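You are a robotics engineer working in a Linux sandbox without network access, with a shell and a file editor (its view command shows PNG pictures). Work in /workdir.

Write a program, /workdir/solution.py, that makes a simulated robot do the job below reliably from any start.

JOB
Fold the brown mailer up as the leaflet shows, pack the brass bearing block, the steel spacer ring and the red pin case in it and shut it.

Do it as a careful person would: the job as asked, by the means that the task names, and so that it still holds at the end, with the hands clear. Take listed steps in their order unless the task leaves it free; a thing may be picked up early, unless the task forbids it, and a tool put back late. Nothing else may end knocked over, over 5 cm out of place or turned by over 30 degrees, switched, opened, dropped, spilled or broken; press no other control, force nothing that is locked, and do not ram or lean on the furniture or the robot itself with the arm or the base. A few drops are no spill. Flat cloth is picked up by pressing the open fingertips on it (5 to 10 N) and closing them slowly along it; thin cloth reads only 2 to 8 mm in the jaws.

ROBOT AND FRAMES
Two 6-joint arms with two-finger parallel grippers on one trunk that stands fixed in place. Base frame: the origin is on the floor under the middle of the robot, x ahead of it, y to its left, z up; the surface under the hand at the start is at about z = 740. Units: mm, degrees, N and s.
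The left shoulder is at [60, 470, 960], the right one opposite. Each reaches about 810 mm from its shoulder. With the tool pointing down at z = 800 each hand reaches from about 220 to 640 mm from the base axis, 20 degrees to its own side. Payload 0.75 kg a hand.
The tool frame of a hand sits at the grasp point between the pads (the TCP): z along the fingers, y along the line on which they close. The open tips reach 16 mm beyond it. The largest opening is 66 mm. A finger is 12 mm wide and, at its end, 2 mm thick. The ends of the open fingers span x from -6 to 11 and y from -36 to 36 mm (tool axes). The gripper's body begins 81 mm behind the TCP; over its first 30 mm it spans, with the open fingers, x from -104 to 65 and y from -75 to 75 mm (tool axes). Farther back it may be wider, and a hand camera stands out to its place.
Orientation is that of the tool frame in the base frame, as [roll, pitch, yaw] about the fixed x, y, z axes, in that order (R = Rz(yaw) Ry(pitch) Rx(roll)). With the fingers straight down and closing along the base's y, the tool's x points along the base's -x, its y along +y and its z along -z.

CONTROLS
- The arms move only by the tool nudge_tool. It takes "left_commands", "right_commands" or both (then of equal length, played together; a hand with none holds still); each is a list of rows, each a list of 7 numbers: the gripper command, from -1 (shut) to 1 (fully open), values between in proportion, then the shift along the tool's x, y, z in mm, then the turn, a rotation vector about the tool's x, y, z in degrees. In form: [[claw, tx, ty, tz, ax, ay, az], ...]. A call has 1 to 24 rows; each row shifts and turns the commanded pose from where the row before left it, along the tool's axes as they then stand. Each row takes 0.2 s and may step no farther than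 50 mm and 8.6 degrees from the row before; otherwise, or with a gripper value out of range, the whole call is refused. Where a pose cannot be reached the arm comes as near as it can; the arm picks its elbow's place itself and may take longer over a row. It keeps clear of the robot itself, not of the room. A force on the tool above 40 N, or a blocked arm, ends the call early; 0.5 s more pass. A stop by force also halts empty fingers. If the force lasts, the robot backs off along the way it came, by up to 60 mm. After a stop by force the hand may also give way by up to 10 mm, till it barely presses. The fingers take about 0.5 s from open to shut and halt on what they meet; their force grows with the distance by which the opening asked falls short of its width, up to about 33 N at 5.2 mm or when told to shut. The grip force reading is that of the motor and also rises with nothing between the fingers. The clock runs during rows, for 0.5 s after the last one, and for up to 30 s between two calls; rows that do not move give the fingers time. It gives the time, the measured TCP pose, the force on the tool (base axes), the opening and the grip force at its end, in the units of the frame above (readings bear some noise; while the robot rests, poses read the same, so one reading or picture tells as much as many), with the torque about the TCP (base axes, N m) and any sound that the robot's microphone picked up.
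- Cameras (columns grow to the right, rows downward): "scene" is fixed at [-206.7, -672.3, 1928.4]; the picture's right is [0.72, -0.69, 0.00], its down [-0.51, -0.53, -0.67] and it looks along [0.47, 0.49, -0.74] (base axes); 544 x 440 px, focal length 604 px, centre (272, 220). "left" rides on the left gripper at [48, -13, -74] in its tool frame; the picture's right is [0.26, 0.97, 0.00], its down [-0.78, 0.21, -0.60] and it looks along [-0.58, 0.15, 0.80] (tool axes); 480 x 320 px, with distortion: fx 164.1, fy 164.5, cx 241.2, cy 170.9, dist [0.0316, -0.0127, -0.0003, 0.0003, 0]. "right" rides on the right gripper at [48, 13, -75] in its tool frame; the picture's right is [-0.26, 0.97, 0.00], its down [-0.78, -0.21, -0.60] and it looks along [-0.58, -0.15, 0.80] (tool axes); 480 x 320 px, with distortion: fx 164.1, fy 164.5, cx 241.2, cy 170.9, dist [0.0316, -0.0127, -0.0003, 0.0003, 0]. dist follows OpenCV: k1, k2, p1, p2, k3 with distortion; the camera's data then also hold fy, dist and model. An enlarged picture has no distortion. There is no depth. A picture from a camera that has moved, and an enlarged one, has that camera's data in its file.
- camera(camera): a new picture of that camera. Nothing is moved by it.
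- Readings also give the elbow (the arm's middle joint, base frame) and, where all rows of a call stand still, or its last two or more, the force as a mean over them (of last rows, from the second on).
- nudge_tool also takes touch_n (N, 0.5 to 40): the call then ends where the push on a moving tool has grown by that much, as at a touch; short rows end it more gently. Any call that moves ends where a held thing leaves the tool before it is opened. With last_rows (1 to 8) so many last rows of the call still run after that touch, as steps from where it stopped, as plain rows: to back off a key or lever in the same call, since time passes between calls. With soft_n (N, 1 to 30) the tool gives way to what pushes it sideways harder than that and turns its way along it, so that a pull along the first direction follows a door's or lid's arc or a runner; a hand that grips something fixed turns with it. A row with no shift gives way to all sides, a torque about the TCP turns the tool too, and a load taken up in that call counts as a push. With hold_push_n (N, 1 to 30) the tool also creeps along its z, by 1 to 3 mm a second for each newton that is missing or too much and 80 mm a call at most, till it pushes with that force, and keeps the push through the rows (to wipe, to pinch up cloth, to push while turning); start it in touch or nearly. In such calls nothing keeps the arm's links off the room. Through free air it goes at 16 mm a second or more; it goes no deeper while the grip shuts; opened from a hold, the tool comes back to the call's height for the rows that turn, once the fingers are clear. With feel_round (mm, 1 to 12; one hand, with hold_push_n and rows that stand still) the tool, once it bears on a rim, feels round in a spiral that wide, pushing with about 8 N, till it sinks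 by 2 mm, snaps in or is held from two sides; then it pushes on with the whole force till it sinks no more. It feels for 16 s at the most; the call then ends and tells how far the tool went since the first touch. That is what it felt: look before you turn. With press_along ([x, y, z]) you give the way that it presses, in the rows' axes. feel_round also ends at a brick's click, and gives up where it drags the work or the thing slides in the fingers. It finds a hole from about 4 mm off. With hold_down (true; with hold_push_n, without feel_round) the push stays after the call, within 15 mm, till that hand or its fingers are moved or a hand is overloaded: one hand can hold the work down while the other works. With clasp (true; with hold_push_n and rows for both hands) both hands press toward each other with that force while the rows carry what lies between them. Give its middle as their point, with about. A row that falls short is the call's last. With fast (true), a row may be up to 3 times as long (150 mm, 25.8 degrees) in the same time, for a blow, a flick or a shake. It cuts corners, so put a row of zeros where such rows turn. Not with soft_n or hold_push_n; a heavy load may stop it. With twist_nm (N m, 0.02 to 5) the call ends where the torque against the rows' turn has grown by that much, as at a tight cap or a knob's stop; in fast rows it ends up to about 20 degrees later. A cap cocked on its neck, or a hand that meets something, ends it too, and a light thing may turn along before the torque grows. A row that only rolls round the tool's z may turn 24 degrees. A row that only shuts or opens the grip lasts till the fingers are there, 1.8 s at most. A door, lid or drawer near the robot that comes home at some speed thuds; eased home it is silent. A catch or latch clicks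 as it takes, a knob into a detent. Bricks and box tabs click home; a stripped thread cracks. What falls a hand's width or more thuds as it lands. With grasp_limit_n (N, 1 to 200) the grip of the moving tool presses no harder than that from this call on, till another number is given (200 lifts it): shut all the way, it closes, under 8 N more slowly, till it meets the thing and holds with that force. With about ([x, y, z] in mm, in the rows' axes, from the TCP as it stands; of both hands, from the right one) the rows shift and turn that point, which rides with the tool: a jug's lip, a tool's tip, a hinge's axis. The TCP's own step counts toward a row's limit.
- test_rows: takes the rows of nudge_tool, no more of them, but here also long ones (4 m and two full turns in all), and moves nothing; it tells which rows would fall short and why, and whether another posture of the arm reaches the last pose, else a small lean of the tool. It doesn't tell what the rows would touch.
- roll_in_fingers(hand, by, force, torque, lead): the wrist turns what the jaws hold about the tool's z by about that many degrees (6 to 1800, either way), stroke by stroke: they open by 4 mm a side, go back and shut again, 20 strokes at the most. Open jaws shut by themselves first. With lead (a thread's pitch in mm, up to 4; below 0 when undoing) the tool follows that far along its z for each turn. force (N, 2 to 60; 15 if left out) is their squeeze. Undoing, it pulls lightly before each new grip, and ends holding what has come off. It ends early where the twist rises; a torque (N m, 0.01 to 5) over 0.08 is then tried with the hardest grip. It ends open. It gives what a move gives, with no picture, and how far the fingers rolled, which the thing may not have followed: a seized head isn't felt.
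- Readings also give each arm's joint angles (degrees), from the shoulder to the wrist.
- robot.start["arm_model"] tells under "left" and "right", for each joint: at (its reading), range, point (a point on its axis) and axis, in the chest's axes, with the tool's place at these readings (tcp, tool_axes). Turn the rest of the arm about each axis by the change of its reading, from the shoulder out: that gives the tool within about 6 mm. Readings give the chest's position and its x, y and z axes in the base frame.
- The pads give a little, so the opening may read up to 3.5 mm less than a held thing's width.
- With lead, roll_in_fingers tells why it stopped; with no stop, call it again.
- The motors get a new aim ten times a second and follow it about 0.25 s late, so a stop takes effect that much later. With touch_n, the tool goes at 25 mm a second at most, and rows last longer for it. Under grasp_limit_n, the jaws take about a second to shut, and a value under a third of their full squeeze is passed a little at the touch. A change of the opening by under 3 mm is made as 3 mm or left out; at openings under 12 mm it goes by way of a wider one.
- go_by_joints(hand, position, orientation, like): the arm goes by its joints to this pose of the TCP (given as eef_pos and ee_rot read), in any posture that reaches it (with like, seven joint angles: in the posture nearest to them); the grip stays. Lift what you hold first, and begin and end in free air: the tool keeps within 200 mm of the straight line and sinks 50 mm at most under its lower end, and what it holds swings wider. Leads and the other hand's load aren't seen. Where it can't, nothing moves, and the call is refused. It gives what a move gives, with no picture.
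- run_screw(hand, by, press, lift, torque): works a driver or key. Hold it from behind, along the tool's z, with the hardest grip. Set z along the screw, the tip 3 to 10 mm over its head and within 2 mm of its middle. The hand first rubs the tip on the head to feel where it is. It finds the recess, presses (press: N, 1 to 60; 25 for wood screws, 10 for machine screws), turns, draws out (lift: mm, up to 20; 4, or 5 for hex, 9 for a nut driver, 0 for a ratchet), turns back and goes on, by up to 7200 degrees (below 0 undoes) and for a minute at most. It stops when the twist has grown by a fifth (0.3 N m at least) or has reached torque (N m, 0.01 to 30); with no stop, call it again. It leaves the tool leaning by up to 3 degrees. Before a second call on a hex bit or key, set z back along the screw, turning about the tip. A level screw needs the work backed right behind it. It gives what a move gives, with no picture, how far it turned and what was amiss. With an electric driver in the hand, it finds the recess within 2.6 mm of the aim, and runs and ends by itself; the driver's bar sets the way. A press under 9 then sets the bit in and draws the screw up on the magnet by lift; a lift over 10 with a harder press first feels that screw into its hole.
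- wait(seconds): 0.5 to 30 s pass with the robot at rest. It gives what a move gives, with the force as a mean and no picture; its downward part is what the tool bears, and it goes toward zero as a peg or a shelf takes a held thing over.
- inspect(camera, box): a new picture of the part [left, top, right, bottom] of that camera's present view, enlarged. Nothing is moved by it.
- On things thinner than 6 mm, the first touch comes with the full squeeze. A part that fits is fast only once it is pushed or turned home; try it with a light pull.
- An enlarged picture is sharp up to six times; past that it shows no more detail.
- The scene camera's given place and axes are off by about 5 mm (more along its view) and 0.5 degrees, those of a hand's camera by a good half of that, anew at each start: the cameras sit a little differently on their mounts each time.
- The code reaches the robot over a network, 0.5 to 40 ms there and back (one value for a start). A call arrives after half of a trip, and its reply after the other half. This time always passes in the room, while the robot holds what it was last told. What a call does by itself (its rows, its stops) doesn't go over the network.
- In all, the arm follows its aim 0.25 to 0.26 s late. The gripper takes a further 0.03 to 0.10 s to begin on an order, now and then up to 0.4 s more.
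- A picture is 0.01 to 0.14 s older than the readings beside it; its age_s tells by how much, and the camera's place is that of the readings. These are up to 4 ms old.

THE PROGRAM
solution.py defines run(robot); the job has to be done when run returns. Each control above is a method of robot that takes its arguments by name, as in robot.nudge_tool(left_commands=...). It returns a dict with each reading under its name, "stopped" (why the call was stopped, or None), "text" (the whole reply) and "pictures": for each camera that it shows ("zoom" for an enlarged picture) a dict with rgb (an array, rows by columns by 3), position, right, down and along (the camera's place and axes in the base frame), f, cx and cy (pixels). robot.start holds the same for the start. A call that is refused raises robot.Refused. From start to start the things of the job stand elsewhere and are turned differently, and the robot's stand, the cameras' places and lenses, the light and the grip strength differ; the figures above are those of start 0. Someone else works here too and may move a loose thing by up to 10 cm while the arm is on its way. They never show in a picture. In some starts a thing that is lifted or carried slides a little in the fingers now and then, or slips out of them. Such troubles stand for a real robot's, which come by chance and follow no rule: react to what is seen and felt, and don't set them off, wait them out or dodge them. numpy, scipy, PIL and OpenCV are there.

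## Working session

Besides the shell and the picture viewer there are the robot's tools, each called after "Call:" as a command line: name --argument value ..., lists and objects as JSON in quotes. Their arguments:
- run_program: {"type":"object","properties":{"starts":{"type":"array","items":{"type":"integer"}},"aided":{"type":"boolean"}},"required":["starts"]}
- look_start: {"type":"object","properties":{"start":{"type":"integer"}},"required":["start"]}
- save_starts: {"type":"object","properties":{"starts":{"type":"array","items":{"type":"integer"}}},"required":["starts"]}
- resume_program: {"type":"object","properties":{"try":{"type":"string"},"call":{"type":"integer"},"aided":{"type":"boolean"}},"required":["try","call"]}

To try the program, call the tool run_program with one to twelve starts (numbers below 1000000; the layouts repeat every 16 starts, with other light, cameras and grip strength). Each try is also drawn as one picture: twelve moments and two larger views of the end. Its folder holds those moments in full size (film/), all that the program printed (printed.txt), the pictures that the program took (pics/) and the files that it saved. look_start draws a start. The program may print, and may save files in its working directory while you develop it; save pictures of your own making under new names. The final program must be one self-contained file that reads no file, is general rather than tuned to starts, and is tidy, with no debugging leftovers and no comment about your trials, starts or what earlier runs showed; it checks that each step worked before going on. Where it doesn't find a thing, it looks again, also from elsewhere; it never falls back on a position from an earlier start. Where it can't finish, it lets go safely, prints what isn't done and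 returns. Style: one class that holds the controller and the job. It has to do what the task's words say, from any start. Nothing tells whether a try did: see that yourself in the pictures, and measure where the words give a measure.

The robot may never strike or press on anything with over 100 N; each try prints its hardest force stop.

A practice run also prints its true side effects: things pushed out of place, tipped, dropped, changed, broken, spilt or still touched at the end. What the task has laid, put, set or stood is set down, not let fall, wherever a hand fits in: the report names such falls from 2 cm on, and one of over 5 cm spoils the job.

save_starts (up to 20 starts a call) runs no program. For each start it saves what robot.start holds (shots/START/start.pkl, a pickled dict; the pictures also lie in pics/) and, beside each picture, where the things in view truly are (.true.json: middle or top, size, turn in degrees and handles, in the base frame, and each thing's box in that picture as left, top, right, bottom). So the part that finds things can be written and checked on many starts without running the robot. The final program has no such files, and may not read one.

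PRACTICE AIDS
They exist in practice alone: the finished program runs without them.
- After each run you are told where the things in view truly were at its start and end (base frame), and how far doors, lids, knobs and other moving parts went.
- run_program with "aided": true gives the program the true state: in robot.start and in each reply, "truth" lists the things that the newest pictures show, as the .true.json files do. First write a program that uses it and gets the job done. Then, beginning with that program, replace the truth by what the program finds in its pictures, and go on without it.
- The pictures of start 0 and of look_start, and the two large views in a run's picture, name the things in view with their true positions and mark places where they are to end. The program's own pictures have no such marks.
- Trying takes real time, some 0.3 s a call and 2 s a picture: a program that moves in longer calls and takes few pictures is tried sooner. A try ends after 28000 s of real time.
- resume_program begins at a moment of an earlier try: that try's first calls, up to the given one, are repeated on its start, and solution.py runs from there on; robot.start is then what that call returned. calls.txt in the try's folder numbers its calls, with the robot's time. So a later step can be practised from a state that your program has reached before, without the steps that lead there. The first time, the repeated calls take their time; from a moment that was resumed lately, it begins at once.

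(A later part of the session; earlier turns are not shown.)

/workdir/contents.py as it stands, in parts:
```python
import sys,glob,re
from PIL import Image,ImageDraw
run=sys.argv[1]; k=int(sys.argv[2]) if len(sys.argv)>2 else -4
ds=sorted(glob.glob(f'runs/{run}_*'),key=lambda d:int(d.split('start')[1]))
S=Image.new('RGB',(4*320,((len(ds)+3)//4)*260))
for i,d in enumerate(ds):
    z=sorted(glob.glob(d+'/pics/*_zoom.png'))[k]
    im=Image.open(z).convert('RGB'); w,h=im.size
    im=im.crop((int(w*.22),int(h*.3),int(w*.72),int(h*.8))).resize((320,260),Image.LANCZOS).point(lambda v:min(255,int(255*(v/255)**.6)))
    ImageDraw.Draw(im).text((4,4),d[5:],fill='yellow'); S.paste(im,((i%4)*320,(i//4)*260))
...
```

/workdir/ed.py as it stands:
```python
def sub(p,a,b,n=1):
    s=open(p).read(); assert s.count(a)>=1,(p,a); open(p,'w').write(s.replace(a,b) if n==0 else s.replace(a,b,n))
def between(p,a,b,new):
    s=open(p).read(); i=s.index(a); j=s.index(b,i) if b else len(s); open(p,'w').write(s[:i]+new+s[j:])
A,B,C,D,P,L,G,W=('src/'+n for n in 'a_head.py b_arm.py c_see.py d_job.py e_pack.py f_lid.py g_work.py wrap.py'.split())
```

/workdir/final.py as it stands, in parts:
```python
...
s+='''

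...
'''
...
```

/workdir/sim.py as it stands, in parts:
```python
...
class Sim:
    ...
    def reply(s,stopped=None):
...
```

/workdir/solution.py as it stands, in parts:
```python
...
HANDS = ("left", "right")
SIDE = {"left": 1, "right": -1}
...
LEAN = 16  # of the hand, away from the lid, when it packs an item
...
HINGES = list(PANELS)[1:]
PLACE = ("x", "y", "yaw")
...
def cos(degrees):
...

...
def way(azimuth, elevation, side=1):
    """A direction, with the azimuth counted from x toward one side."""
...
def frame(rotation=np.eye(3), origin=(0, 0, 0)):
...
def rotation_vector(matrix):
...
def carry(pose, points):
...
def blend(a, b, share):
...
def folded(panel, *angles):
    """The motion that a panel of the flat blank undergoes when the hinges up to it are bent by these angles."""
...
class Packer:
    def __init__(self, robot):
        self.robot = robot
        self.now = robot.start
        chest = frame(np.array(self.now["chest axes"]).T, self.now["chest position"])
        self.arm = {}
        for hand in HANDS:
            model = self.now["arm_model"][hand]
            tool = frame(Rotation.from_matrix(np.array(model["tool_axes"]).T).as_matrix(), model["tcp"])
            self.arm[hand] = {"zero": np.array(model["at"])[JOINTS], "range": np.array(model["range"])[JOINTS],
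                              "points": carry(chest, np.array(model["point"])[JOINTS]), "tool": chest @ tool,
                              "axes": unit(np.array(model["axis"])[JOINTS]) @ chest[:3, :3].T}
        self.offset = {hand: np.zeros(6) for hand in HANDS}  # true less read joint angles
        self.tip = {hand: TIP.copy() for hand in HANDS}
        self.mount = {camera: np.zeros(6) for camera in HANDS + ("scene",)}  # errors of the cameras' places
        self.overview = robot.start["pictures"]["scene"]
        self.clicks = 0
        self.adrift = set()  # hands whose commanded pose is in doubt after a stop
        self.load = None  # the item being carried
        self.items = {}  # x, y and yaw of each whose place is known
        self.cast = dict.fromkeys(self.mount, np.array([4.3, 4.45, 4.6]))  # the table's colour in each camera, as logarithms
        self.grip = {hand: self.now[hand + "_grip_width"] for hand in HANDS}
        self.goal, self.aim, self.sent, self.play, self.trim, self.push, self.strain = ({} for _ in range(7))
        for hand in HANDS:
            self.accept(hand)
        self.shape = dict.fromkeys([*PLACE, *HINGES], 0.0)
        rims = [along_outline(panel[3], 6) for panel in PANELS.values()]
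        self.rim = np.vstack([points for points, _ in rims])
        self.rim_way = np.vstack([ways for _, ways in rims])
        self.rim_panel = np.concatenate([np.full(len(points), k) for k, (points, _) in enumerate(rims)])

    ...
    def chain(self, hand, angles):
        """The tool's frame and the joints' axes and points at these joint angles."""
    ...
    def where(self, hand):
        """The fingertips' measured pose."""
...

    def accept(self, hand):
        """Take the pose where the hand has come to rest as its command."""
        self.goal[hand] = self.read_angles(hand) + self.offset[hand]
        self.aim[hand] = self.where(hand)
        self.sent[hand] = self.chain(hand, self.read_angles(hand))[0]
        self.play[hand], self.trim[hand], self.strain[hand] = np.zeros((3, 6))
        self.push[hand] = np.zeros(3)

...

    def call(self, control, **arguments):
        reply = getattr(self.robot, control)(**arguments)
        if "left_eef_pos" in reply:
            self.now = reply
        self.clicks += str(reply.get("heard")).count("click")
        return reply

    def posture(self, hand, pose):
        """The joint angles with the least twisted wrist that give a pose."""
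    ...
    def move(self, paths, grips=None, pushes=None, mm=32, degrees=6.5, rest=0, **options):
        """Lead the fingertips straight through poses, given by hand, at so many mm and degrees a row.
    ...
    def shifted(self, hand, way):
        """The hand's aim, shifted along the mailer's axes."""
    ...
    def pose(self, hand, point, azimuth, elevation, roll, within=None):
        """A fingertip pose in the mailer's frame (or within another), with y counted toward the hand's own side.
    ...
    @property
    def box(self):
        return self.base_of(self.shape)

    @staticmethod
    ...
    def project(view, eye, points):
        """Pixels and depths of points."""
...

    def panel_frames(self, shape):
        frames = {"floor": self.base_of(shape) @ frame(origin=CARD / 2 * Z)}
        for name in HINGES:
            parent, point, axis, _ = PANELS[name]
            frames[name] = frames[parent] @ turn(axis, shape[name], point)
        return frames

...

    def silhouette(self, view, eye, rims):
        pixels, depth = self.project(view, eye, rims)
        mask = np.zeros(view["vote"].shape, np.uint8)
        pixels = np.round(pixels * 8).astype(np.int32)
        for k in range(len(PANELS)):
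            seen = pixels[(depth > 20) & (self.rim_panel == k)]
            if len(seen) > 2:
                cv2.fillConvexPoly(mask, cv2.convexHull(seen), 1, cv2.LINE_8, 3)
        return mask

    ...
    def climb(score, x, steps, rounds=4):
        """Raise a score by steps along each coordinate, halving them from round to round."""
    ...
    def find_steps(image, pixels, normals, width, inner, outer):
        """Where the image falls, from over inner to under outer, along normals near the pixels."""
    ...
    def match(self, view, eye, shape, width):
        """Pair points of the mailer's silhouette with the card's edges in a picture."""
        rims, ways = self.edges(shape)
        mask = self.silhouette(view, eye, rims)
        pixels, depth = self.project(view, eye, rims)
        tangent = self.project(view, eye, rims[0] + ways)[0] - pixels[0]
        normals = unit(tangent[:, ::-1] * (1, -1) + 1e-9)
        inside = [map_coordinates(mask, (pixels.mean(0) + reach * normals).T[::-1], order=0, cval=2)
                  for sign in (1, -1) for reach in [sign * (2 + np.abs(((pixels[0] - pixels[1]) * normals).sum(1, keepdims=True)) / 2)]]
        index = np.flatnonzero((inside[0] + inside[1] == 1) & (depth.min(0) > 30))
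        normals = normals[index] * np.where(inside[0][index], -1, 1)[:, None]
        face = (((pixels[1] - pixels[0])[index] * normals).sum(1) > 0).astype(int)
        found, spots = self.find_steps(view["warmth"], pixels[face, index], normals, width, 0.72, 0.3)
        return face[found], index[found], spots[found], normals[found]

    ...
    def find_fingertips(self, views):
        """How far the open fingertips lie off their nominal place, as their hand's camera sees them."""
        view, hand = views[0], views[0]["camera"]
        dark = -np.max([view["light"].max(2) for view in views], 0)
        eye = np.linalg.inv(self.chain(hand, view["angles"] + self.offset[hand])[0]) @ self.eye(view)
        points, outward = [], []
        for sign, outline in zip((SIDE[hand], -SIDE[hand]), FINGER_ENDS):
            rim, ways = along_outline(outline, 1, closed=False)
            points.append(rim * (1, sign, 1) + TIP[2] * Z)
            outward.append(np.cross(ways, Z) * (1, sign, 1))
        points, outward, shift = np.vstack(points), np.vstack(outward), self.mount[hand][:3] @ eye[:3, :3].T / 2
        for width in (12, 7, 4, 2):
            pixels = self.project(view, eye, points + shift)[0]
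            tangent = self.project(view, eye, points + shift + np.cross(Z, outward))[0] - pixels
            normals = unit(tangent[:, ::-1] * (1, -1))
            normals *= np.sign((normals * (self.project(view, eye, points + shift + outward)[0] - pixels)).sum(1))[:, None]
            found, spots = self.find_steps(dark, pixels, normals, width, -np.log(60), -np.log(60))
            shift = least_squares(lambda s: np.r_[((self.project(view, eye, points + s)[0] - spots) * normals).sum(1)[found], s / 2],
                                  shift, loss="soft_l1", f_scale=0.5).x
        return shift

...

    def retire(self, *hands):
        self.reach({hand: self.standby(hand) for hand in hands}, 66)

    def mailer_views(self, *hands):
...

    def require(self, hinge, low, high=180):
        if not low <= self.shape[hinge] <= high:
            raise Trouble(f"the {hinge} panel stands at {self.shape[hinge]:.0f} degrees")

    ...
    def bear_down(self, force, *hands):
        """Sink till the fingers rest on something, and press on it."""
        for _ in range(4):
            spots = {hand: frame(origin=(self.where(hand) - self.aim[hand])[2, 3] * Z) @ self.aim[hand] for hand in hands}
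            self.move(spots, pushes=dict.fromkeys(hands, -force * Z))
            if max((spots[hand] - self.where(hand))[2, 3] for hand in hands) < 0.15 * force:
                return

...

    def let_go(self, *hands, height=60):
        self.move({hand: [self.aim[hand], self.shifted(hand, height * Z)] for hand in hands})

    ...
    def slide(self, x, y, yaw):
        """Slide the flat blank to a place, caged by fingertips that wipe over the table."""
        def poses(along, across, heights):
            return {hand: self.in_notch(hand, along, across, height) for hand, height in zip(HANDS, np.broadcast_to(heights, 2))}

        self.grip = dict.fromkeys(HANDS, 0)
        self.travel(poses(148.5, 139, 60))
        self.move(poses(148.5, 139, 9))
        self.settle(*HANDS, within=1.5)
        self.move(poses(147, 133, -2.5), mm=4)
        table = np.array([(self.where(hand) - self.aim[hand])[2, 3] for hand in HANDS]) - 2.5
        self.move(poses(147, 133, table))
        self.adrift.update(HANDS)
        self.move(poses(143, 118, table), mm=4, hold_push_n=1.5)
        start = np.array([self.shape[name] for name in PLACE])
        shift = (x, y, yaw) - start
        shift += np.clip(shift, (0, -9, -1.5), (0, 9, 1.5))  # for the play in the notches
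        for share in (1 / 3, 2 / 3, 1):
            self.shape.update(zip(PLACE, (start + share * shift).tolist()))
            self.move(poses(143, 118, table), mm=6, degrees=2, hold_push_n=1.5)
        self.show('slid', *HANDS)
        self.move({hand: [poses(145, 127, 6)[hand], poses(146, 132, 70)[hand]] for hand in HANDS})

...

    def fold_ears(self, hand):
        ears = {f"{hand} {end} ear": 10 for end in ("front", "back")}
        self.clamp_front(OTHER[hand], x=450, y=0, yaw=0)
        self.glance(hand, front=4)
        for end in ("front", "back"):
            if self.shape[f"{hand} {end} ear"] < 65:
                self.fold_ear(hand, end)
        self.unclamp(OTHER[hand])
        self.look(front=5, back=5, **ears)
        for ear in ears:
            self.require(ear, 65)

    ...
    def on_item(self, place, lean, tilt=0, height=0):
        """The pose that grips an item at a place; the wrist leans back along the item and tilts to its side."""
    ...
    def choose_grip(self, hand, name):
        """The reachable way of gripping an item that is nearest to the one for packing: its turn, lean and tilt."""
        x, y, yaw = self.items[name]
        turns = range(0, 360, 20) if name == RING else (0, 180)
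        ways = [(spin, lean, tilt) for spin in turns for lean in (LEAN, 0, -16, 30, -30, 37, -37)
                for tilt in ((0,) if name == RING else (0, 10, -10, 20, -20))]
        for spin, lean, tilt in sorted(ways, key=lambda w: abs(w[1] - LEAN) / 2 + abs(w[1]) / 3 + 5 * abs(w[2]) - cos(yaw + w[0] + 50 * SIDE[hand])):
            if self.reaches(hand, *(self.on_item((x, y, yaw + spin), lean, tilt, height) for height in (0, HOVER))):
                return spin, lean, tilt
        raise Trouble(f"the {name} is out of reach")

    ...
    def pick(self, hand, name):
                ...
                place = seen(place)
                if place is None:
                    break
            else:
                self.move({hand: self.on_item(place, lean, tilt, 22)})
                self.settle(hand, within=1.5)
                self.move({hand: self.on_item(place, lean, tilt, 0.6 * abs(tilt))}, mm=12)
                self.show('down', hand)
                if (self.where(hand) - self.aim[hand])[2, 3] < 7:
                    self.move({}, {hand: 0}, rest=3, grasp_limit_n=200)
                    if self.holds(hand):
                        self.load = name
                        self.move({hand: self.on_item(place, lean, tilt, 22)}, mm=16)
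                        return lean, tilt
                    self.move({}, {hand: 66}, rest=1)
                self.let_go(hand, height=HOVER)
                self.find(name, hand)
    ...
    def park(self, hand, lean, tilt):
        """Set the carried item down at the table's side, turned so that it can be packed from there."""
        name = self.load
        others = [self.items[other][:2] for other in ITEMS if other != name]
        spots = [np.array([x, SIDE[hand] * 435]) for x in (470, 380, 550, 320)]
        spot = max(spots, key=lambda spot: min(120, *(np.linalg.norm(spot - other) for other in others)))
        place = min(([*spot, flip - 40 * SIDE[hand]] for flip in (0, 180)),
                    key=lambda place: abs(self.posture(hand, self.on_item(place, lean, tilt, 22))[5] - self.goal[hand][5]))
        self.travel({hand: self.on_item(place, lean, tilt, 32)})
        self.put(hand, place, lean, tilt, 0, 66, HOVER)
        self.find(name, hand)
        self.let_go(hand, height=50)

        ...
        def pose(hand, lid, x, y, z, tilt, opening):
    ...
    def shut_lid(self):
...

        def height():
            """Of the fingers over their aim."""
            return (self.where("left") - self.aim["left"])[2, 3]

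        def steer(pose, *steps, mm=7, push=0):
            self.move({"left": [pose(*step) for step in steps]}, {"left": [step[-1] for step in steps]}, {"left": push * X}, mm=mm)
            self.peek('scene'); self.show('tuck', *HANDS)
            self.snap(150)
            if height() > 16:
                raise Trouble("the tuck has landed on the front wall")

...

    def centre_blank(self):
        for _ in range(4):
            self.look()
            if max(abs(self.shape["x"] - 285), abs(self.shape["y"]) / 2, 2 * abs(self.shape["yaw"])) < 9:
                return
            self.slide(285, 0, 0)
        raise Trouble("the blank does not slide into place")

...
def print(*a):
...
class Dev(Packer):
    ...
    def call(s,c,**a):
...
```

```bash
cd /workdir && grep -v -E "^ *[0-9]+ (all|fit)|TROUBLE" runs/070_start7/log.txt | cut -c1-130
```

```text
419 down      l[-77 429  3] e[-3.4 -2.8 -2.4] f[1 1 3] g66 box(4,-1,-1) 
426 over      l[-21  7 101] e[1.  0.4 -0.5] f[-10 13 -2] g49 box(4,-1,-1) 
   NOTE 428 heard thud
DROPPED steel spacer ring [ -2. 177.   8.] 0 164.0
Could not pack the steel spacer ring: dropped
459 clamp     r[-68 -54 53] e[-1.5 -2.4 -2.5] f[-3 -2 13] g2 box(1,-2,0) 
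478 down      l[0 243  5] e[-0.3 0.6 0.1] f[-1 -1 3] g66 box(3,-0,-0) 
483 set       l[-66 497  5] e[-1.2 1.7 0.6] f[-2 -1 7] g49 box(3,-0,-0) 
498 clamp     r[-69 -52 54] e[-2.7 0.2 -1.9] f[3 3 14] g2 box(2,-1,0) 
516 down      l[-65 438  5] e[0.1 0.4 0.1] f[1 -2 5] g66 box(3,-0,-0) 
523 over      l[-22  7 100] e[0.2 -0.3 -1.4] f[2 -4 -7] g50 box(3,-0,-0) 
525 set       l[-20 10  7] e[1.9 2.5 0.3] f[-3 6 5] g50 box(1,-0,-0) 
MARK 12 534 t 788.6
547 down      l[103 438  4] e[-1.4 0.3 -0.6] f[0 0 4] g66 box(-1,-0,-0) 
553 over      l[3 53 100] e[-1.5 -0.7 -0.7] f[-8 12 0] g17 box(-1,-0,-0) 
   NOTE 555 heard thud
DROPPED red pin case [ -5. 131.   9.] 0 -16.0
Could not pack the red pin case: dropped
   MOVED 585 steel [432.0, 5.0, 751.0] [434.0, -103.0, 751.0] -115.0 0
586 clamp     r[-68 -53 54] e[-1.1 -0.9 -1.2] f[-4 -1 14] g2 box(1,-1,0) 
606 down      l[-11 246  3] e[-2.4 4.3 -2.2] f[-6 5 3] g66 box(3,-1,-1) 
611 set       l[29 542  4] e[0.9 -1.8 -0.5] f[-5 1 2] g17 box(3,-1,-1) 
   MOVED 624 steel [433.0, -104.0, 751.0] [438.0, 0.0, 751.0] -116.0 0
625 clamp     r[-66 -55 55] e[0.2 -2.6 -0.7] f[2 1 15] g2 box(5,-6,-1) 
643 down      l[15 443  5] e[-0.1 -0. -0.3] f[3 -2 3] g66 box(4,-1,-0) 
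649 over      l[3 54 101] e[-1.8 0.1 -0.4] f[-10 11  0] g17 box(4,-1,-0) 
651 set       l[6 54 7] e[0.6 0.2 -0.1] f[2 -3 3] g17 box(4,-1,-0) 
MARK 13 660 t 958.3
669 down      r[-50 -403  5] e[-0.2 0.9 0. ] f[3 1 3] g66 box(4,-1,-0) 
677 over      r[4 -44 101] e[-1.3 0.6 -0. ] f[-6 -9 -2] g34 box(4,-1,-0) 
DROPPED brass bearing block [ -11. -153.    8.] 0 -1.0
Could not pack the brass bearing block: dropped
   MOVED 709 steel [438.0, 0.0, 751.0] [434.0, 87.0, 751.0] -117.0 0
   MOVED 709 red p [462.0, 45.0, 752.0] [459.0, 130.0, 752.0] 178.0 0
710 clamp     l[-68 53 53] e[-1.4 0.6 -2.8] f[4 -4 14] g2 box(0,-3,-2) 
727 down      r[-5 -242  4] e[-0.7 -1.9 -0.8] f[-1 -2 4] g66 box(4,0,-1) 
732 set       r[36 -515  4] e[0.5 -0.1 -0.1] f[-3 0 2] g34 box(4,0,-1) 
   MOVED 745 steel [431.0, 88.0, 751.0] [438.0, 11.0, 751.0] -116.0 0
   MOVED 745 red p [455.0, 132.0, 752.0] [462.0, 55.0, 752.0] 179.0 0
746 clamp     l[-65 55 55] e[1.4 3.3 -0.5] f[-2 2 14] g3 box(4,5,0) 
765 down      r[18 -444  6] e[3. -0.6 0.7] f[-4 1 3] g66 box(4,-0,-0) 
774 over      r[4 -45 101] e[-1.  0.4 -0.2] f[13 15 -5] g34 box(4,-0,-0) 
776 set       r[5 -46  8] e[-0.2 -0.9 0.9] f[-1 -1 5] g34 box(4,-0,-0) 
MARK 14 785 t 1115.4
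The mailer is folded, packed and shut.
END ('steel', [-12.0, 6.0, 11.0], 0) ('brass', [10.0, -47.0, 11.0], 0) ('red p', [12.0, 50.0, 12.0], 0)
time 1115.4
```

```bash
cd /workdir && python3 final.py && awk 'length>125{n++} length>135{m++} END{print n,m}' solution.py && awk 'length>128{print FILENAME":"FNR": "$0}' src/[a-g]*.py; python3 - <<'EOF'
import ast,re
s=open('solution.py').read(); t=ast.parse(s)
names=[n.name for n in ast.walk(t) if isinstance(n,ast.FunctionDef)]+[x.id for n in t.body if isinstance(n,ast.Assign) for tg in n.targets for x in ast.walk(tg) if isinstance(x,ast.Name)]
print('unused',[n for n in names if len(re.findall(r'\b'+n+r'\b',s))<2])
for f in ast.walk(t):
    if isinstance(f,ast.FunctionDef):
        used={n.id for n in ast.walk(f) if isinstance(n,ast.Name) and isinstance(n.ctx,ast.Load)}
        st={n.id for n in ast.walk(f) if isinstance(n,ast.Name) and isinstance(n.ctx,ast.Store)}|{a.arg for a in f.args.args}
        u=st-used-{'_','self'}
        if u: print(f.name,u)
print('nodoc',[f.name for c in t.body if isinstance(c,ast.ClassDef) for f in c.body if isinstance(f,ast.FunctionDef) and not ast.get_docstring(f)])
EOF
```

```text
1506 lines
26 5
src/b_arm.py:82:             paths[hand] = [frame(self.chain(hand, start + share * (end - start))[0][:3, :3], blend(self.aim[hand], pose, share)[:3, 3])
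src/b_arm.py:107:         paths = {hand: np.reshape(path, (-1, 4, 4)) for hand, path in ({hand: self.aim[hand] for hand in grips} | paths).items()}
src/c_see.py:121:                   for sign in (1, -1) for reach in [sign * (2 + np.abs(((pixels[0] - pixels[1]) * normals).sum(1, keepdims=True)) / 2)]]
src/c_see.py:195:             _, score, _, (j, i) = cv2.minMaxLoc(np.min([2 * body, (body - band) / 2, -2 * band] + [0.8 - hollow for hollow in bore], 0))
src/c_see.py:229:         inside, near = cv2.erode(mask, np.ones((5, 5))) > 0, cv2.dilate(mask, np.ones((41, 41))) > cv2.dilate(mask, np.ones((5, 5)))
src/c_see.py:315:             shift = least_squares(lambda s: np.r_[((self.project(view, eye, points + s)[0] - spots) * normals).sum(1)[found], s / 2],
src/d_job.py:164:             return {hand: self.in_notch(hand, along, across, height) for hand, height in zip(HANDS, np.broadcast_to(heights, 2))}
src/d_job.py:198:         """Get a finger under the left wing, lift lid and back wall with the wing caged in the jaws, and take hold of the lid."""
src/d_job.py:313:         self.move({hand: [self.on_lid(hand, angle) for angle in angles]}, pushes={hand: [-6 * way(0, angle) for angle in angles]}, mm=10)
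src/d_job.py:319:         self.move({hand: [self.aim[hand]] * 4 + list(path)}, {hand: opening}, pushes={hand: np.outer(shares, self.push[hand] @ self.box[:3, :3])})
src/d_job.py:430:         self.shape.update({f"{hand} {name}": 90 for name in ("outer", "top", "inner", "front ear", "back ear")}, front=88, back=90)
src/e_pack.py:25:         for spin, lean, tilt in sorted(ways, key=lambda w: abs(w[1] - LEAN) / 2 + abs(w[1]) / 3 + 5 * abs(w[2]) - cos(yaw + w[0] + 50 * SIDE[hand])):
src/f_lid.py:91:             self.move({"left": [pose(*step) for step in steps]}, {"left": [step[-1] for step in steps]}, {"left": push * X}, mm=mm)
unused ['run', '__init__']
nodoc ['__init__', 'read_angles', 'call', 'box', 'base_of', 'panel_frames', 'silhouette', 'retire', 'mailer_views', 'table_views', 'require', 'let_go', 'pinch_lid', 'unclamp_lid', 'unclamp', 'fold_ears', 'is_latched', 'nearest_hand', 'is_packed', 'centre_blank']
```

```bash
cd /workdir && cp -r src src_ok9 && awk 'length>120 && length<=128{print FILENAME":"FNR": "$0}' src/[a-g]*.py | cut -c5-
```

```text
a_head.py:164:         self.cast = dict.fromkeys(self.mount, np.array([4.3, 4.45, 4.6]))  # the table's colour in each camera, as logarithms
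b_arm.py:113:             ends = {hand: (*steps[-1][hand], path[min(leg, len(path) - 1)], loads[hand][leg]) for hand, path in paths.items()}
b_arm.py:140:             idle = {hand: (self.aim[hand], np.r_[self.push[hand], self.grip[hand]]) for hand in HANDS if reply["stopped"]}
b_arm.py:167:         parts = 1 + int(max(max(np.linalg.norm(s[:3, 3]) / 49, np.linalg.norm(rotation_vector(s)) / 8.5) for s in shifts))
b_arm.py:206:         return (self.box if within is None else within) @ frame(np.c_[x, np.cross(z, x), z], np.multiply(point, (1, s, 1)))
c_see.py:20:         lens = np.array([[shot["f"], 0, shot["cx"] - 0.5], [0, shot.get("fy") or shot["f"], shot["cy"] - 0.5], [0, 0, 1]])
c_see.py:32:         return {"camera": camera, "rgb": rgb, "lens": lens, "light": light, "warmth": warmth, "green": green - (red + blue) / 2,
c_see.py:79:         return sum(float(view["vote"].ravel() @ self.silhouette(view, eye, rims).ravel()) for view, eye in zip(views, eyes))
c_see.py:230:         return ((view["vote"][inside] < 0).sum() + (view["vote"][near] > 0).sum()) / (1 + (view["vote"][inside] > 0).sum())
c_see.py:233:         """Take the vote from patches of the card's colour that do not touch the mailer, such as the leaflet's drawings."""
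c_see.py:249:         self.shape.update(zip(PLACE, max((self.climb(score, place, (20, 20, 8), 3) for place in best), key=score).tolist()))
c_see.py:281:         spread = np.array([50, 50, 10] + [1, 0.5, 0.5, 2.5, 2, 4] * 2 + [4, 4, 4, 0.4, 0.4, 0.4] * 2 + [5, 5, 9, 0.5, 0.5, 0.5])
c_see.py:287:             x = self.climb(lambda x: self.overlap(own, *build(x, own)) - 50 * (((x - mean) / spread) ** 2).sum(), x, steps, 2)
c_see.py:313:             normals *= np.sign((normals * (self.project(view, eye, points + shift + outward)[0] - pixels)).sum(1))[:, None]
d_job.py:14:         self.travel({hand: frame(poses[hand][:3, :3], place) for hand, place in places.items()}, dict.fromkeys(poses, grip))
d_job.py:56:         """Look over the table from other places, till a search finds something in a picture; gives what it has found."""
d_job.py:111:             spots = {hand: frame(origin=(self.where(hand) - self.aim[hand])[2, 3] * Z) @ self.aim[hand] for hand in hands}
d_job.py:152:         self.move({hand: [self.aim[hand], self.shifted(hand, 9 * Z), self.shifted(hand, 9 * Z) @ frame(origin=-distance * Z)]})
d_job.py:242:         """Tip the floor up by the lid to get a finger under the front wall, and bend that right over, so that it stays up."""
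d_job.py:332:             point = carry(folded(f"left {end} ear", self.shape[end] + 3, angle), (79 * e, 104.8 + radius, -5)) + rise * Z
d_job.py:357:         """A pose for work on a side wall, leaning away from the lid, with the outer (1) or inner (-1) fingertip at a point."""
d_job.py:360:         return pose @ frame(origin=finger * np.sign(pose[:3, 1] @ self.box[:3, :3] @ way(270, 90 - elevation, SIDE[hand])) * Y)
d_job.py:363:         """While the other hand tips the mailer up, get a finger under a side flap, and stand that up against the ears."""
d_job.py:407:         """Roll the inner wall down with one finger while the other backs the outer wall, and work its tabs into their slots.
e_pack.py:17:         return np.minimum(found - low, high - found).min() > 5 and found[:, 4].min() > 15 and np.ptp(found, axis=0).max() < 60
e_pack.py:101:                     key=lambda place: abs(self.posture(hand, self.on_item(place, lean, tilt, 22))[5] - self.goal[hand][5]))
f_lid.py:48:         """Push both wings past square with one finger of each hand, and lower the lid with the other till they are inside."""
f_lid.py:59:         follow((lid, 232, 147, -39, 0, 60), (lid, 232, 124, -25, 0, 60), (lid, 232, 99, -15, 0, 58), (lid, 232, 78, -2, 0, 43))
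f_lid.py:75:         """With one hand bearing on a side wall, let the other steer the tuck behind the front wall and press the lid home."""
f_lid.py:107:             steer(on_tuck, (46, 117, 52, 64, 60), (53, 117, 47, 57, 52), (60, 116, 43, 50, 48), (68, 112, 36, 46, 46), push=2)
```

```bash
cd /workdir && cat > /tmp/e1.py <<'EOF'
from ed import *
sub(A,'''        self.cast = dict.fromkeys(self.mount, np.array([4.3, 4.45, 4.6]))  # the table's colour in each camera, as logarithms''',
'''        self.cast = dict.fromkeys(self.mount, np.array([4.3, 4.45, 4.6]))  # the table's log colour in each camera''')
sub(A,'''        self.goal, self.aim, self.sent, self.play, self.trim, self.push, self.strain = ({} for _ in range(7))
''','''        self.aim, self.goal, self.sent = {}, {}, {}  # the pose wanted, its joint angles, the pose commanded for it
        self.push, self.strain = {}, {}  # the force wanted, and how far the joints give under it
        self.play, self.trim = {}, {}  # the way in which each joint's friction acts, and the lag measured beyond that
''')
sub(A,'''        self.shape = dict.fromkeys([*PLACE, *HINGES], 0.0)
''','''        self.shape = dict.fromkeys([*PLACE, *HINGES], 0.0)  # the mailer's place and the angles of its hinges
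''')
sub(B,'''            paths[hand] = [frame(self.chain(hand, start + share * (end - start))[0][:3, :3], blend(self.aim[hand], pose, share)[:3, 3])
                           for share in (1 / 3, 2 / 3)] + [pose]''','''            paths[hand] = [frame(self.chain(hand, start + share * (end - start))[0][:3, :3],
                                 blend(self.aim[hand], pose, share)[:3, 3]) for share in (1 / 3, 2 / 3)] + [pose]''')
sub(B,'''        paths = {hand: np.reshape(path, (-1, 4, 4)) for hand, path in ({hand: self.aim[hand] for hand in grips} | paths).items()}''',
'''        paths = {hand: self.aim[hand] for hand in grips} | paths
        paths = {hand: np.reshape(path, (-1, 4, 4)) for hand, path in paths.items()}''')
sub(B,'''loads[hand][leg]) for hand, path in paths.items()}''','''loads[hand][leg])
                    for hand, path in paths.items()}''')
sub(B,'''self.grip[hand]]) for hand in HANDS if reply["stopped"]}''','''self.grip[hand]])
                    for hand in HANDS if reply["stopped"]}''')
sub(B,'''np.linalg.norm(rotation_vector(s)) / 8.5) for s in shifts))''','''np.linalg.norm(rotation_vector(s)) / 8.5)
                            for s in shifts))''')
sub(B,'''        return (self.box if within is None else within) @ frame(np.c_[x, np.cross(z, x), z], np.multiply(point, (1, s, 1)))''',
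'''        local = frame(np.c_[x, np.cross(z, x), z], np.multiply(point, (1, s, 1)))
        return (self.box if within is None else within) @ local''')
sub(B,'''    def call(self, control, **arguments):
''','''    def call(self, control, **arguments):
        """Use a control, keeping its readings and counting the clicks heard."""
''')
sub(B,'''    def box(self):
''','''    def box(self):
        """The mailer's frame: on the table under the middle of its floor, x to the lid, y to the left."""
''')
sub(C,'''[[shot["f"], 0, shot["cx"] - 0.5], [0, shot.get("fy") or shot["f"], shot["cy"] - 0.5], [0, 0, 1]])''','''[[shot["f"], 0, shot["cx"] - 0.5],
                         [0, shot.get("fy") or shot["f"], shot["cy"] - 0.5], [0, 0, 1]])''')
sub(C,'''"warmth": warmth, "green": green - (red + blue) / 2,
                "shine": green, "vote"''','''"warmth": warmth, "shine": green,
                "green": green - (red + blue) / 2, "vote"''')
sub(C,'''rims).ravel()) for view, eye in zip(views, eyes))''','''rims).ravel())
                   for view, eye in zip(views, eyes))''')
sub(C,'''        inside = [map_coordinates(mask, (pixels.mean(0) + reach * normals).T[::-1], order=0, cval=2)
                  for sign in (1, -1) for reach in [sign * (2 + np.abs(((pixels[0] - pixels[1]) * normals).sum(1, keepdims=True)) / 2)]]''',
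'''        reach = 2 + np.abs(((pixels[0] - pixels[1]) * normals).sum(1, keepdims=True)) / 2
        inside = [map_coordinates(mask, (pixels.mean(0) + sign * reach * normals).T[::-1], order=0, cval=2)
                  for sign in (1, -1)]''')
sub(C,'''            _, score, _, (j, i) = cv2.minMaxLoc(np.min([2 * body, (body - band) / 2, -2 * band] + [0.8 - hollow for hollow in bore], 0))''',
'''            tests = [2 * body, (body - band) / 2, -2 * band] + [0.8 - hollow for hollow in bore]
            _, score, _, (j, i) = cv2.minMaxLoc(np.min(tests, 0))''')
sub(C,'''        inside, near = cv2.erode(mask, np.ones((5, 5))) > 0, cv2.dilate(mask, np.ones((41, 41))) > cv2.dilate(mask, np.ones((5, 5)))
        return ((view["vote"][inside] < 0).sum() + (view["vote"][near] > 0).sum()) / (1 + (view["vote"][inside] > 0).sum())''',
'''        inside = view["vote"][cv2.erode(mask, np.ones((5, 5))) > 0]
        near = view["vote"][cv2.dilate(mask, np.ones((41, 41))) > cv2.dilate(mask, np.ones((5, 5)))]
        return ((inside < 0).sum() + (near > 0).sum()) / (1 + (inside > 0).sum())''')
sub(C,'''"""Take the vote from patches of the card's colour that do not touch the mailer, such as the leaflet's drawings."""''',
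'''"""Take the vote from card-coloured patches that do not touch the mailer, such as the leaflet's drawings."""''')
sub(C,'''        self.shape.update(zip(PLACE, max((self.climb(score, place, (20, 20, 8), 3) for place in best), key=score).tolist()))''',
'''        best = max((self.climb(score, place, (20, 20, 8), 3) for place in best), key=score)
        self.shape.update(zip(PLACE, best.tolist()))''')
sub(C,'''[1, 0.5, 0.5, 2.5, 2, 4] * 2 + [4, 4, 4, 0.4, 0.4, 0.4] * 2 + [5''','''[1, 0.5, 0.5, 2.5, 2, 4] * 2
                          + [4, 4, 4, 0.4, 0.4, 0.4] * 2 + [5''')
sub(C,'''** 2).sum(), x, steps, 2)''','''** 2).sum(),
                           x, steps, 2)''')
between(C,'''            normals *= np.sign((normals * (self.project(view, eye, points + shift + outward)''','''        return shift''','''            beyond = self.project(view, eye, points + shift + outward)[0] - pixels
            normals *= np.sign((normals * beyond).sum(1))[:, None]
            found, spots = self.find_steps(dark, pixels, normals, width, -np.log(60), -np.log(60))

            def misses(trial):
                return np.r_[((self.project(view, eye, points + trial)[0] - spots) * normals).sum(1)[found], trial / 2]

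            shift = least_squares(misses, shift, loss="soft_l1", f_scale=0.5).x
''')
sub(C,'''    def panel_frames(self, shape):
''','''    def panel_frames(self, shape):
        """The frame of each panel's middle plane."""
''')
sub(C,'''    def silhouette(self, view, eye, rims):
''','''    def silhouette(self, view, eye, rims):
        """The pixels of a picture that the panels cover."""
''')
sub(D,'''for hand, place in places.items()}, dict.fromkeys(poses, grip))''','''for hand, place in places.items()},
                    dict.fromkeys(poses, grip))''')
sub(D,'''"""Look over the table from other places, till a search finds something in a picture; gives what it has found."""''',
'''"""Look over the table from other places, till a search finds something in a picture; gives that."""''')
sub(D,'''            spots = {hand: frame(origin=(self.where(hand) - self.aim[hand])[2, 3] * Z) @ self.aim[hand] for hand in hands}
''','''            spots = {hand: frame(origin=self.too_high(hand) * Z) @ self.aim[hand] for hand in hands}
''')
sub(D,'''            if max((spots[hand] - self.where(hand))[2, 3] for hand in hands) < 0.15 * force:''','''            if min(map(self.too_high, hands)) > -0.15 * force:''')
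sub(B,'''    def accept(self, hand):''','''    def too_high(self, hand):
        """How far the fingertips are above their aim."""
        return (self.where(hand) - self.aim[hand])[2, 3]

    def accept(self, hand):''')
sub(D,'''        table = np.array([(self.where(hand) - self.aim[hand])[2, 3] for hand in HANDS]) - 2.5''','''        table = np.array([self.too_high(hand) for hand in HANDS]) - 2.5''')
sub(P,'''(self.where(hand) - self.aim[hand])[2, 3] < 7''','''self.too_high(hand) < 7''')
between(L,'''        def height():''','''        def steer(''','')
sub(L,'''height()''','''self.too_high("left")''',0)
sub(D,'''        self.move({hand: [self.aim[hand], self.shifted(hand, 9 * Z), self.shifted(hand, 9 * Z) @ frame(origin=-distance * Z)]})''',
'''        raised = self.shifted(hand, 9 * Z)
        self.move({hand: [self.aim[hand], raised, raised @ frame(origin=-distance * Z)]})''')
sub(D,'''across, height) for hand, height in zip(HANDS''','''across, height)
                    for hand, height in zip(HANDS''')
sub(D,'''"""Get a finger under the left wing, lift lid and back wall with the wing caged in the jaws, and take hold of the lid."""''',
'''"""Get a finger under the left wing, lift lid and back wall with the wing in the jaws, and grip the lid."""''')
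sub(D,'''"""Tip the floor up by the lid to get a finger under the front wall, and bend that right over, so that it stays up."""''',
'''"""Tip the floor up by the lid to get a finger under the front wall; bend that right over, so it stays up."""''')
sub(D,'''for angle in angles]}, pushes={hand: [-6''','''for angle in angles]},
                  pushes={hand: [-6''')
sub(D,'''{hand: opening}, pushes={hand: np.outer''','''{hand: opening},
                  pushes={hand: np.outer''')
sub(D,'''            point = carry(folded(f"left {end} ear", self.shape[end] + 3, angle), (79 * e, 104.8 + radius, -5)) + rise * Z
''','''            bent = folded(f"left {end} ear", self.shape[end] + 3, angle)
            point = carry(bent, (79 * e, 104.8 + radius, -5)) + rise * Z
''')
sub(D,'''"""A pose for work on a side wall, leaning away from the lid, with the outer (1) or inner (-1) fingertip at a point."""''',
'''"""A pose at a side wall, leaning away from the lid. Its point lies finger mm outward of the jaws' middle."""''')
sub(D,'''        return pose @ frame(origin=finger * np.sign(pose[:3, 1] @ self.box[:3, :3] @ way(270, 90 - elevation, SIDE[hand])) * Y)''',
'''        inward = self.box[:3, :3] @ way(270, 90 - elevation, SIDE[hand])
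        return pose @ frame(origin=finger * np.sign(pose[:3, 1] @ inward) * Y)''')
sub(D,'''"""While the other hand tips the mailer up, get a finger under a side flap, and stand that up against the ears."""''',
'''"""While the other hand tips the mailer up, get a finger under a side flap and stand it against the ears."""''')
sub(D,'''"""Roll the inner wall down with one finger while the other backs the outer wall, and work its tabs into their slots.''',
'''"""Roll the inner wall down with one finger while the other backs the outer wall, and work its tabs home.''')
sub(D,'''        self.shape.update({f"{hand} {name}": 90 for name in ("outer", "top", "inner", "front ear", "back ear")}, front=88, back=90)''',
'''        self.shape.update({f"{hand} {name}": 90 for name in ("outer", "top", "inner", "front ear", "back ear")})
        self.shape.update(front=88, back=90)''')
sub(D,'''    def retire(self, *hands):
''','''    def retire(self, *hands):
        """Take hands to their standby poses, open."""
''')
sub(D,'''    def require(self, hinge, low, high=180):
        if not low <= self.shape[hinge] <= high:''','''    def require(self, hinge, least):
        """Check that a hinge has been seen bent far enough."""
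        if not self.shape[hinge] >= least:''')
sub(D,'''    def let_go(self, *hands, height=60):
''','''    def let_go(self, *hands, height):
        """Ease off, and lift the hands."""
''')
sub(D,'''    def fold_ears(self, hand):
''','''    def fold_ears(self, hand):
        """Fold both ears on a hand's side in, with the other hand steadying the mailer."""
''')
sub(G,'''    def centre_blank(self):
''','''    def centre_blank(self):
        """Bring the flat blank to where both hands can work on it."""
''')
sub(P,'''        return np.minimum(found - low, high - found).min() > 5 and found[:, 4].min() > 15 and np.ptp(found, axis=0).max() < 60''',
'''        room = np.minimum(found - low, high - found).min()
        return room > 5 and found[:, 4].min() > 15 and np.ptp(found, axis=0).max() < 60''')
sub(P,'''        x, y, yaw = self.items[name]
        turns =''','''        def awkwardness(grip):
            spin, lean, tilt = grip
            return abs(lean - LEAN) / 2 + abs(lean) / 3 + 5 * abs(tilt) - cos(yaw + spin + 50 * SIDE[hand])

        x, y, yaw = self.items[name]
        turns =''')
sub(P,'''key=lambda w: abs(w[1] - LEAN) / 2 + abs(w[1]) / 3 + 5 * abs(w[2]) - cos(yaw + w[0] + 50 * SIDE[hand])):''','''key=awkwardness):''')
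sub(P,'''        place = min(([*spot, flip - 40 * SIDE[hand]] for flip in (0, 180)),
                    key=lambda place: abs(self.posture(hand, self.on_item(place, lean, tilt, 22))[5] - self.goal[hand][5]))''',
'''        place = min(([*spot, flip - 40 * SIDE[hand]] for flip in (0, 180)), key=wrist_roll)''')
sub(P,'''        name = self.load
        others''','''        def wrist_roll(place):
            return abs(self.posture(hand, self.on_item(place, lean, tilt, 22))[5] - self.goal[hand][5])

        name = self.load
        others''')
sub(L,'''"""Push both wings past square with one finger of each hand, and lower the lid with the other till they are inside."""''',
'''"""Push the wings past square with one finger of each hand; lower the lid with the other till they are in."""''')
sub(L,'''(lid, 232, 99, -15, 0, 58), (lid, 232, 78''','''(lid, 232, 99, -15, 0, 58),
               (lid, 232, 78''')
sub(L,'''"""With one hand bearing on a side wall, let the other steer the tuck behind the front wall and press the lid home."""''',
'''"""While one hand bears on a side wall, steer the tuck behind the front wall and press the lid home."""''')
sub(L,'''for step in steps]}, {"left": push * X}, mm=mm)''','''for step in steps]},
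                      {"left": push * X}, mm=mm)''')
sub(L,'''(60, 116, 43, 50, 48), (68, 112''','''(60, 116, 43, 50, 48),
                  (68, 112''')
EOF
PYTHONPATH=. python3 /tmp/e1.py; python3 final.py && awk 'length>120{print FNR": "$0}' solution.py; grep -n "let_go(\|require(" solution.py | cut -c1-110
```

```text
1552 lines
816:    def require(self, hinge, least):
878:    def let_go(self, *hands, height):
940:            self.let_go(*HANDS, height=40)
945:        self.require("left wing", 5)
969:        self.require("back", 66)
1003:            self.require("front", 4.5)
1005:            self.let_go("right", height=30)
1017:        self.require("front", 66)
1080:            self.require(ear, 65)
1107:        self.require(hand + " outer", 30)
1253:            self.let_go(hand, height=rise)
1294:                self.let_go(hand, height=HOVER)
1297:                self.let_go(hand, height=50)
1325:        self.let_go(hand, height=50)
1395:        self.require("tuck", 30)
1414:        self.require(hand + " wing", 35)
1436:        self.require("lid", 30)
1438:            self.require(hand + " wing", 78)
1484:        self.require("lid", 83)
```

```bash
cd /workdir && python3 -c "import solution" && cp -r src src_ok10 && grep -n -i -E "open\(|import |start [0-9]|trial|debug|print\(" solution.py | cut -c1-120
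```

```text
2:import contextlib
3:import itertools
4:import re
6:import cv2
7:import numpy as np
8:from scipy.ndimage import map_coordinates
9:from scipy.optimize import least_squares
10:from scipy.spatial.transform import Rotation
492:                        trial = x.copy()
493:                        trial[k] += sign * steps[k] / 2 ** level
494:                        value = score(trial)
496:                            x, best = trial, value
725:            def misses(trial):
726:                return np.r_[((self.project(view, eye, points + trial)[0] - spots) * normals).sum(1)[found], trial /
1526:                    print(f"Could not {what}: {trouble}")
1528:                print("Not done:", ", ".join(what for what, *_ in steps[number:]))
1532:                    print(f"Could not take the hands away: {trouble}")
1534:        print("The mailer is folded, packed and shut.")
```

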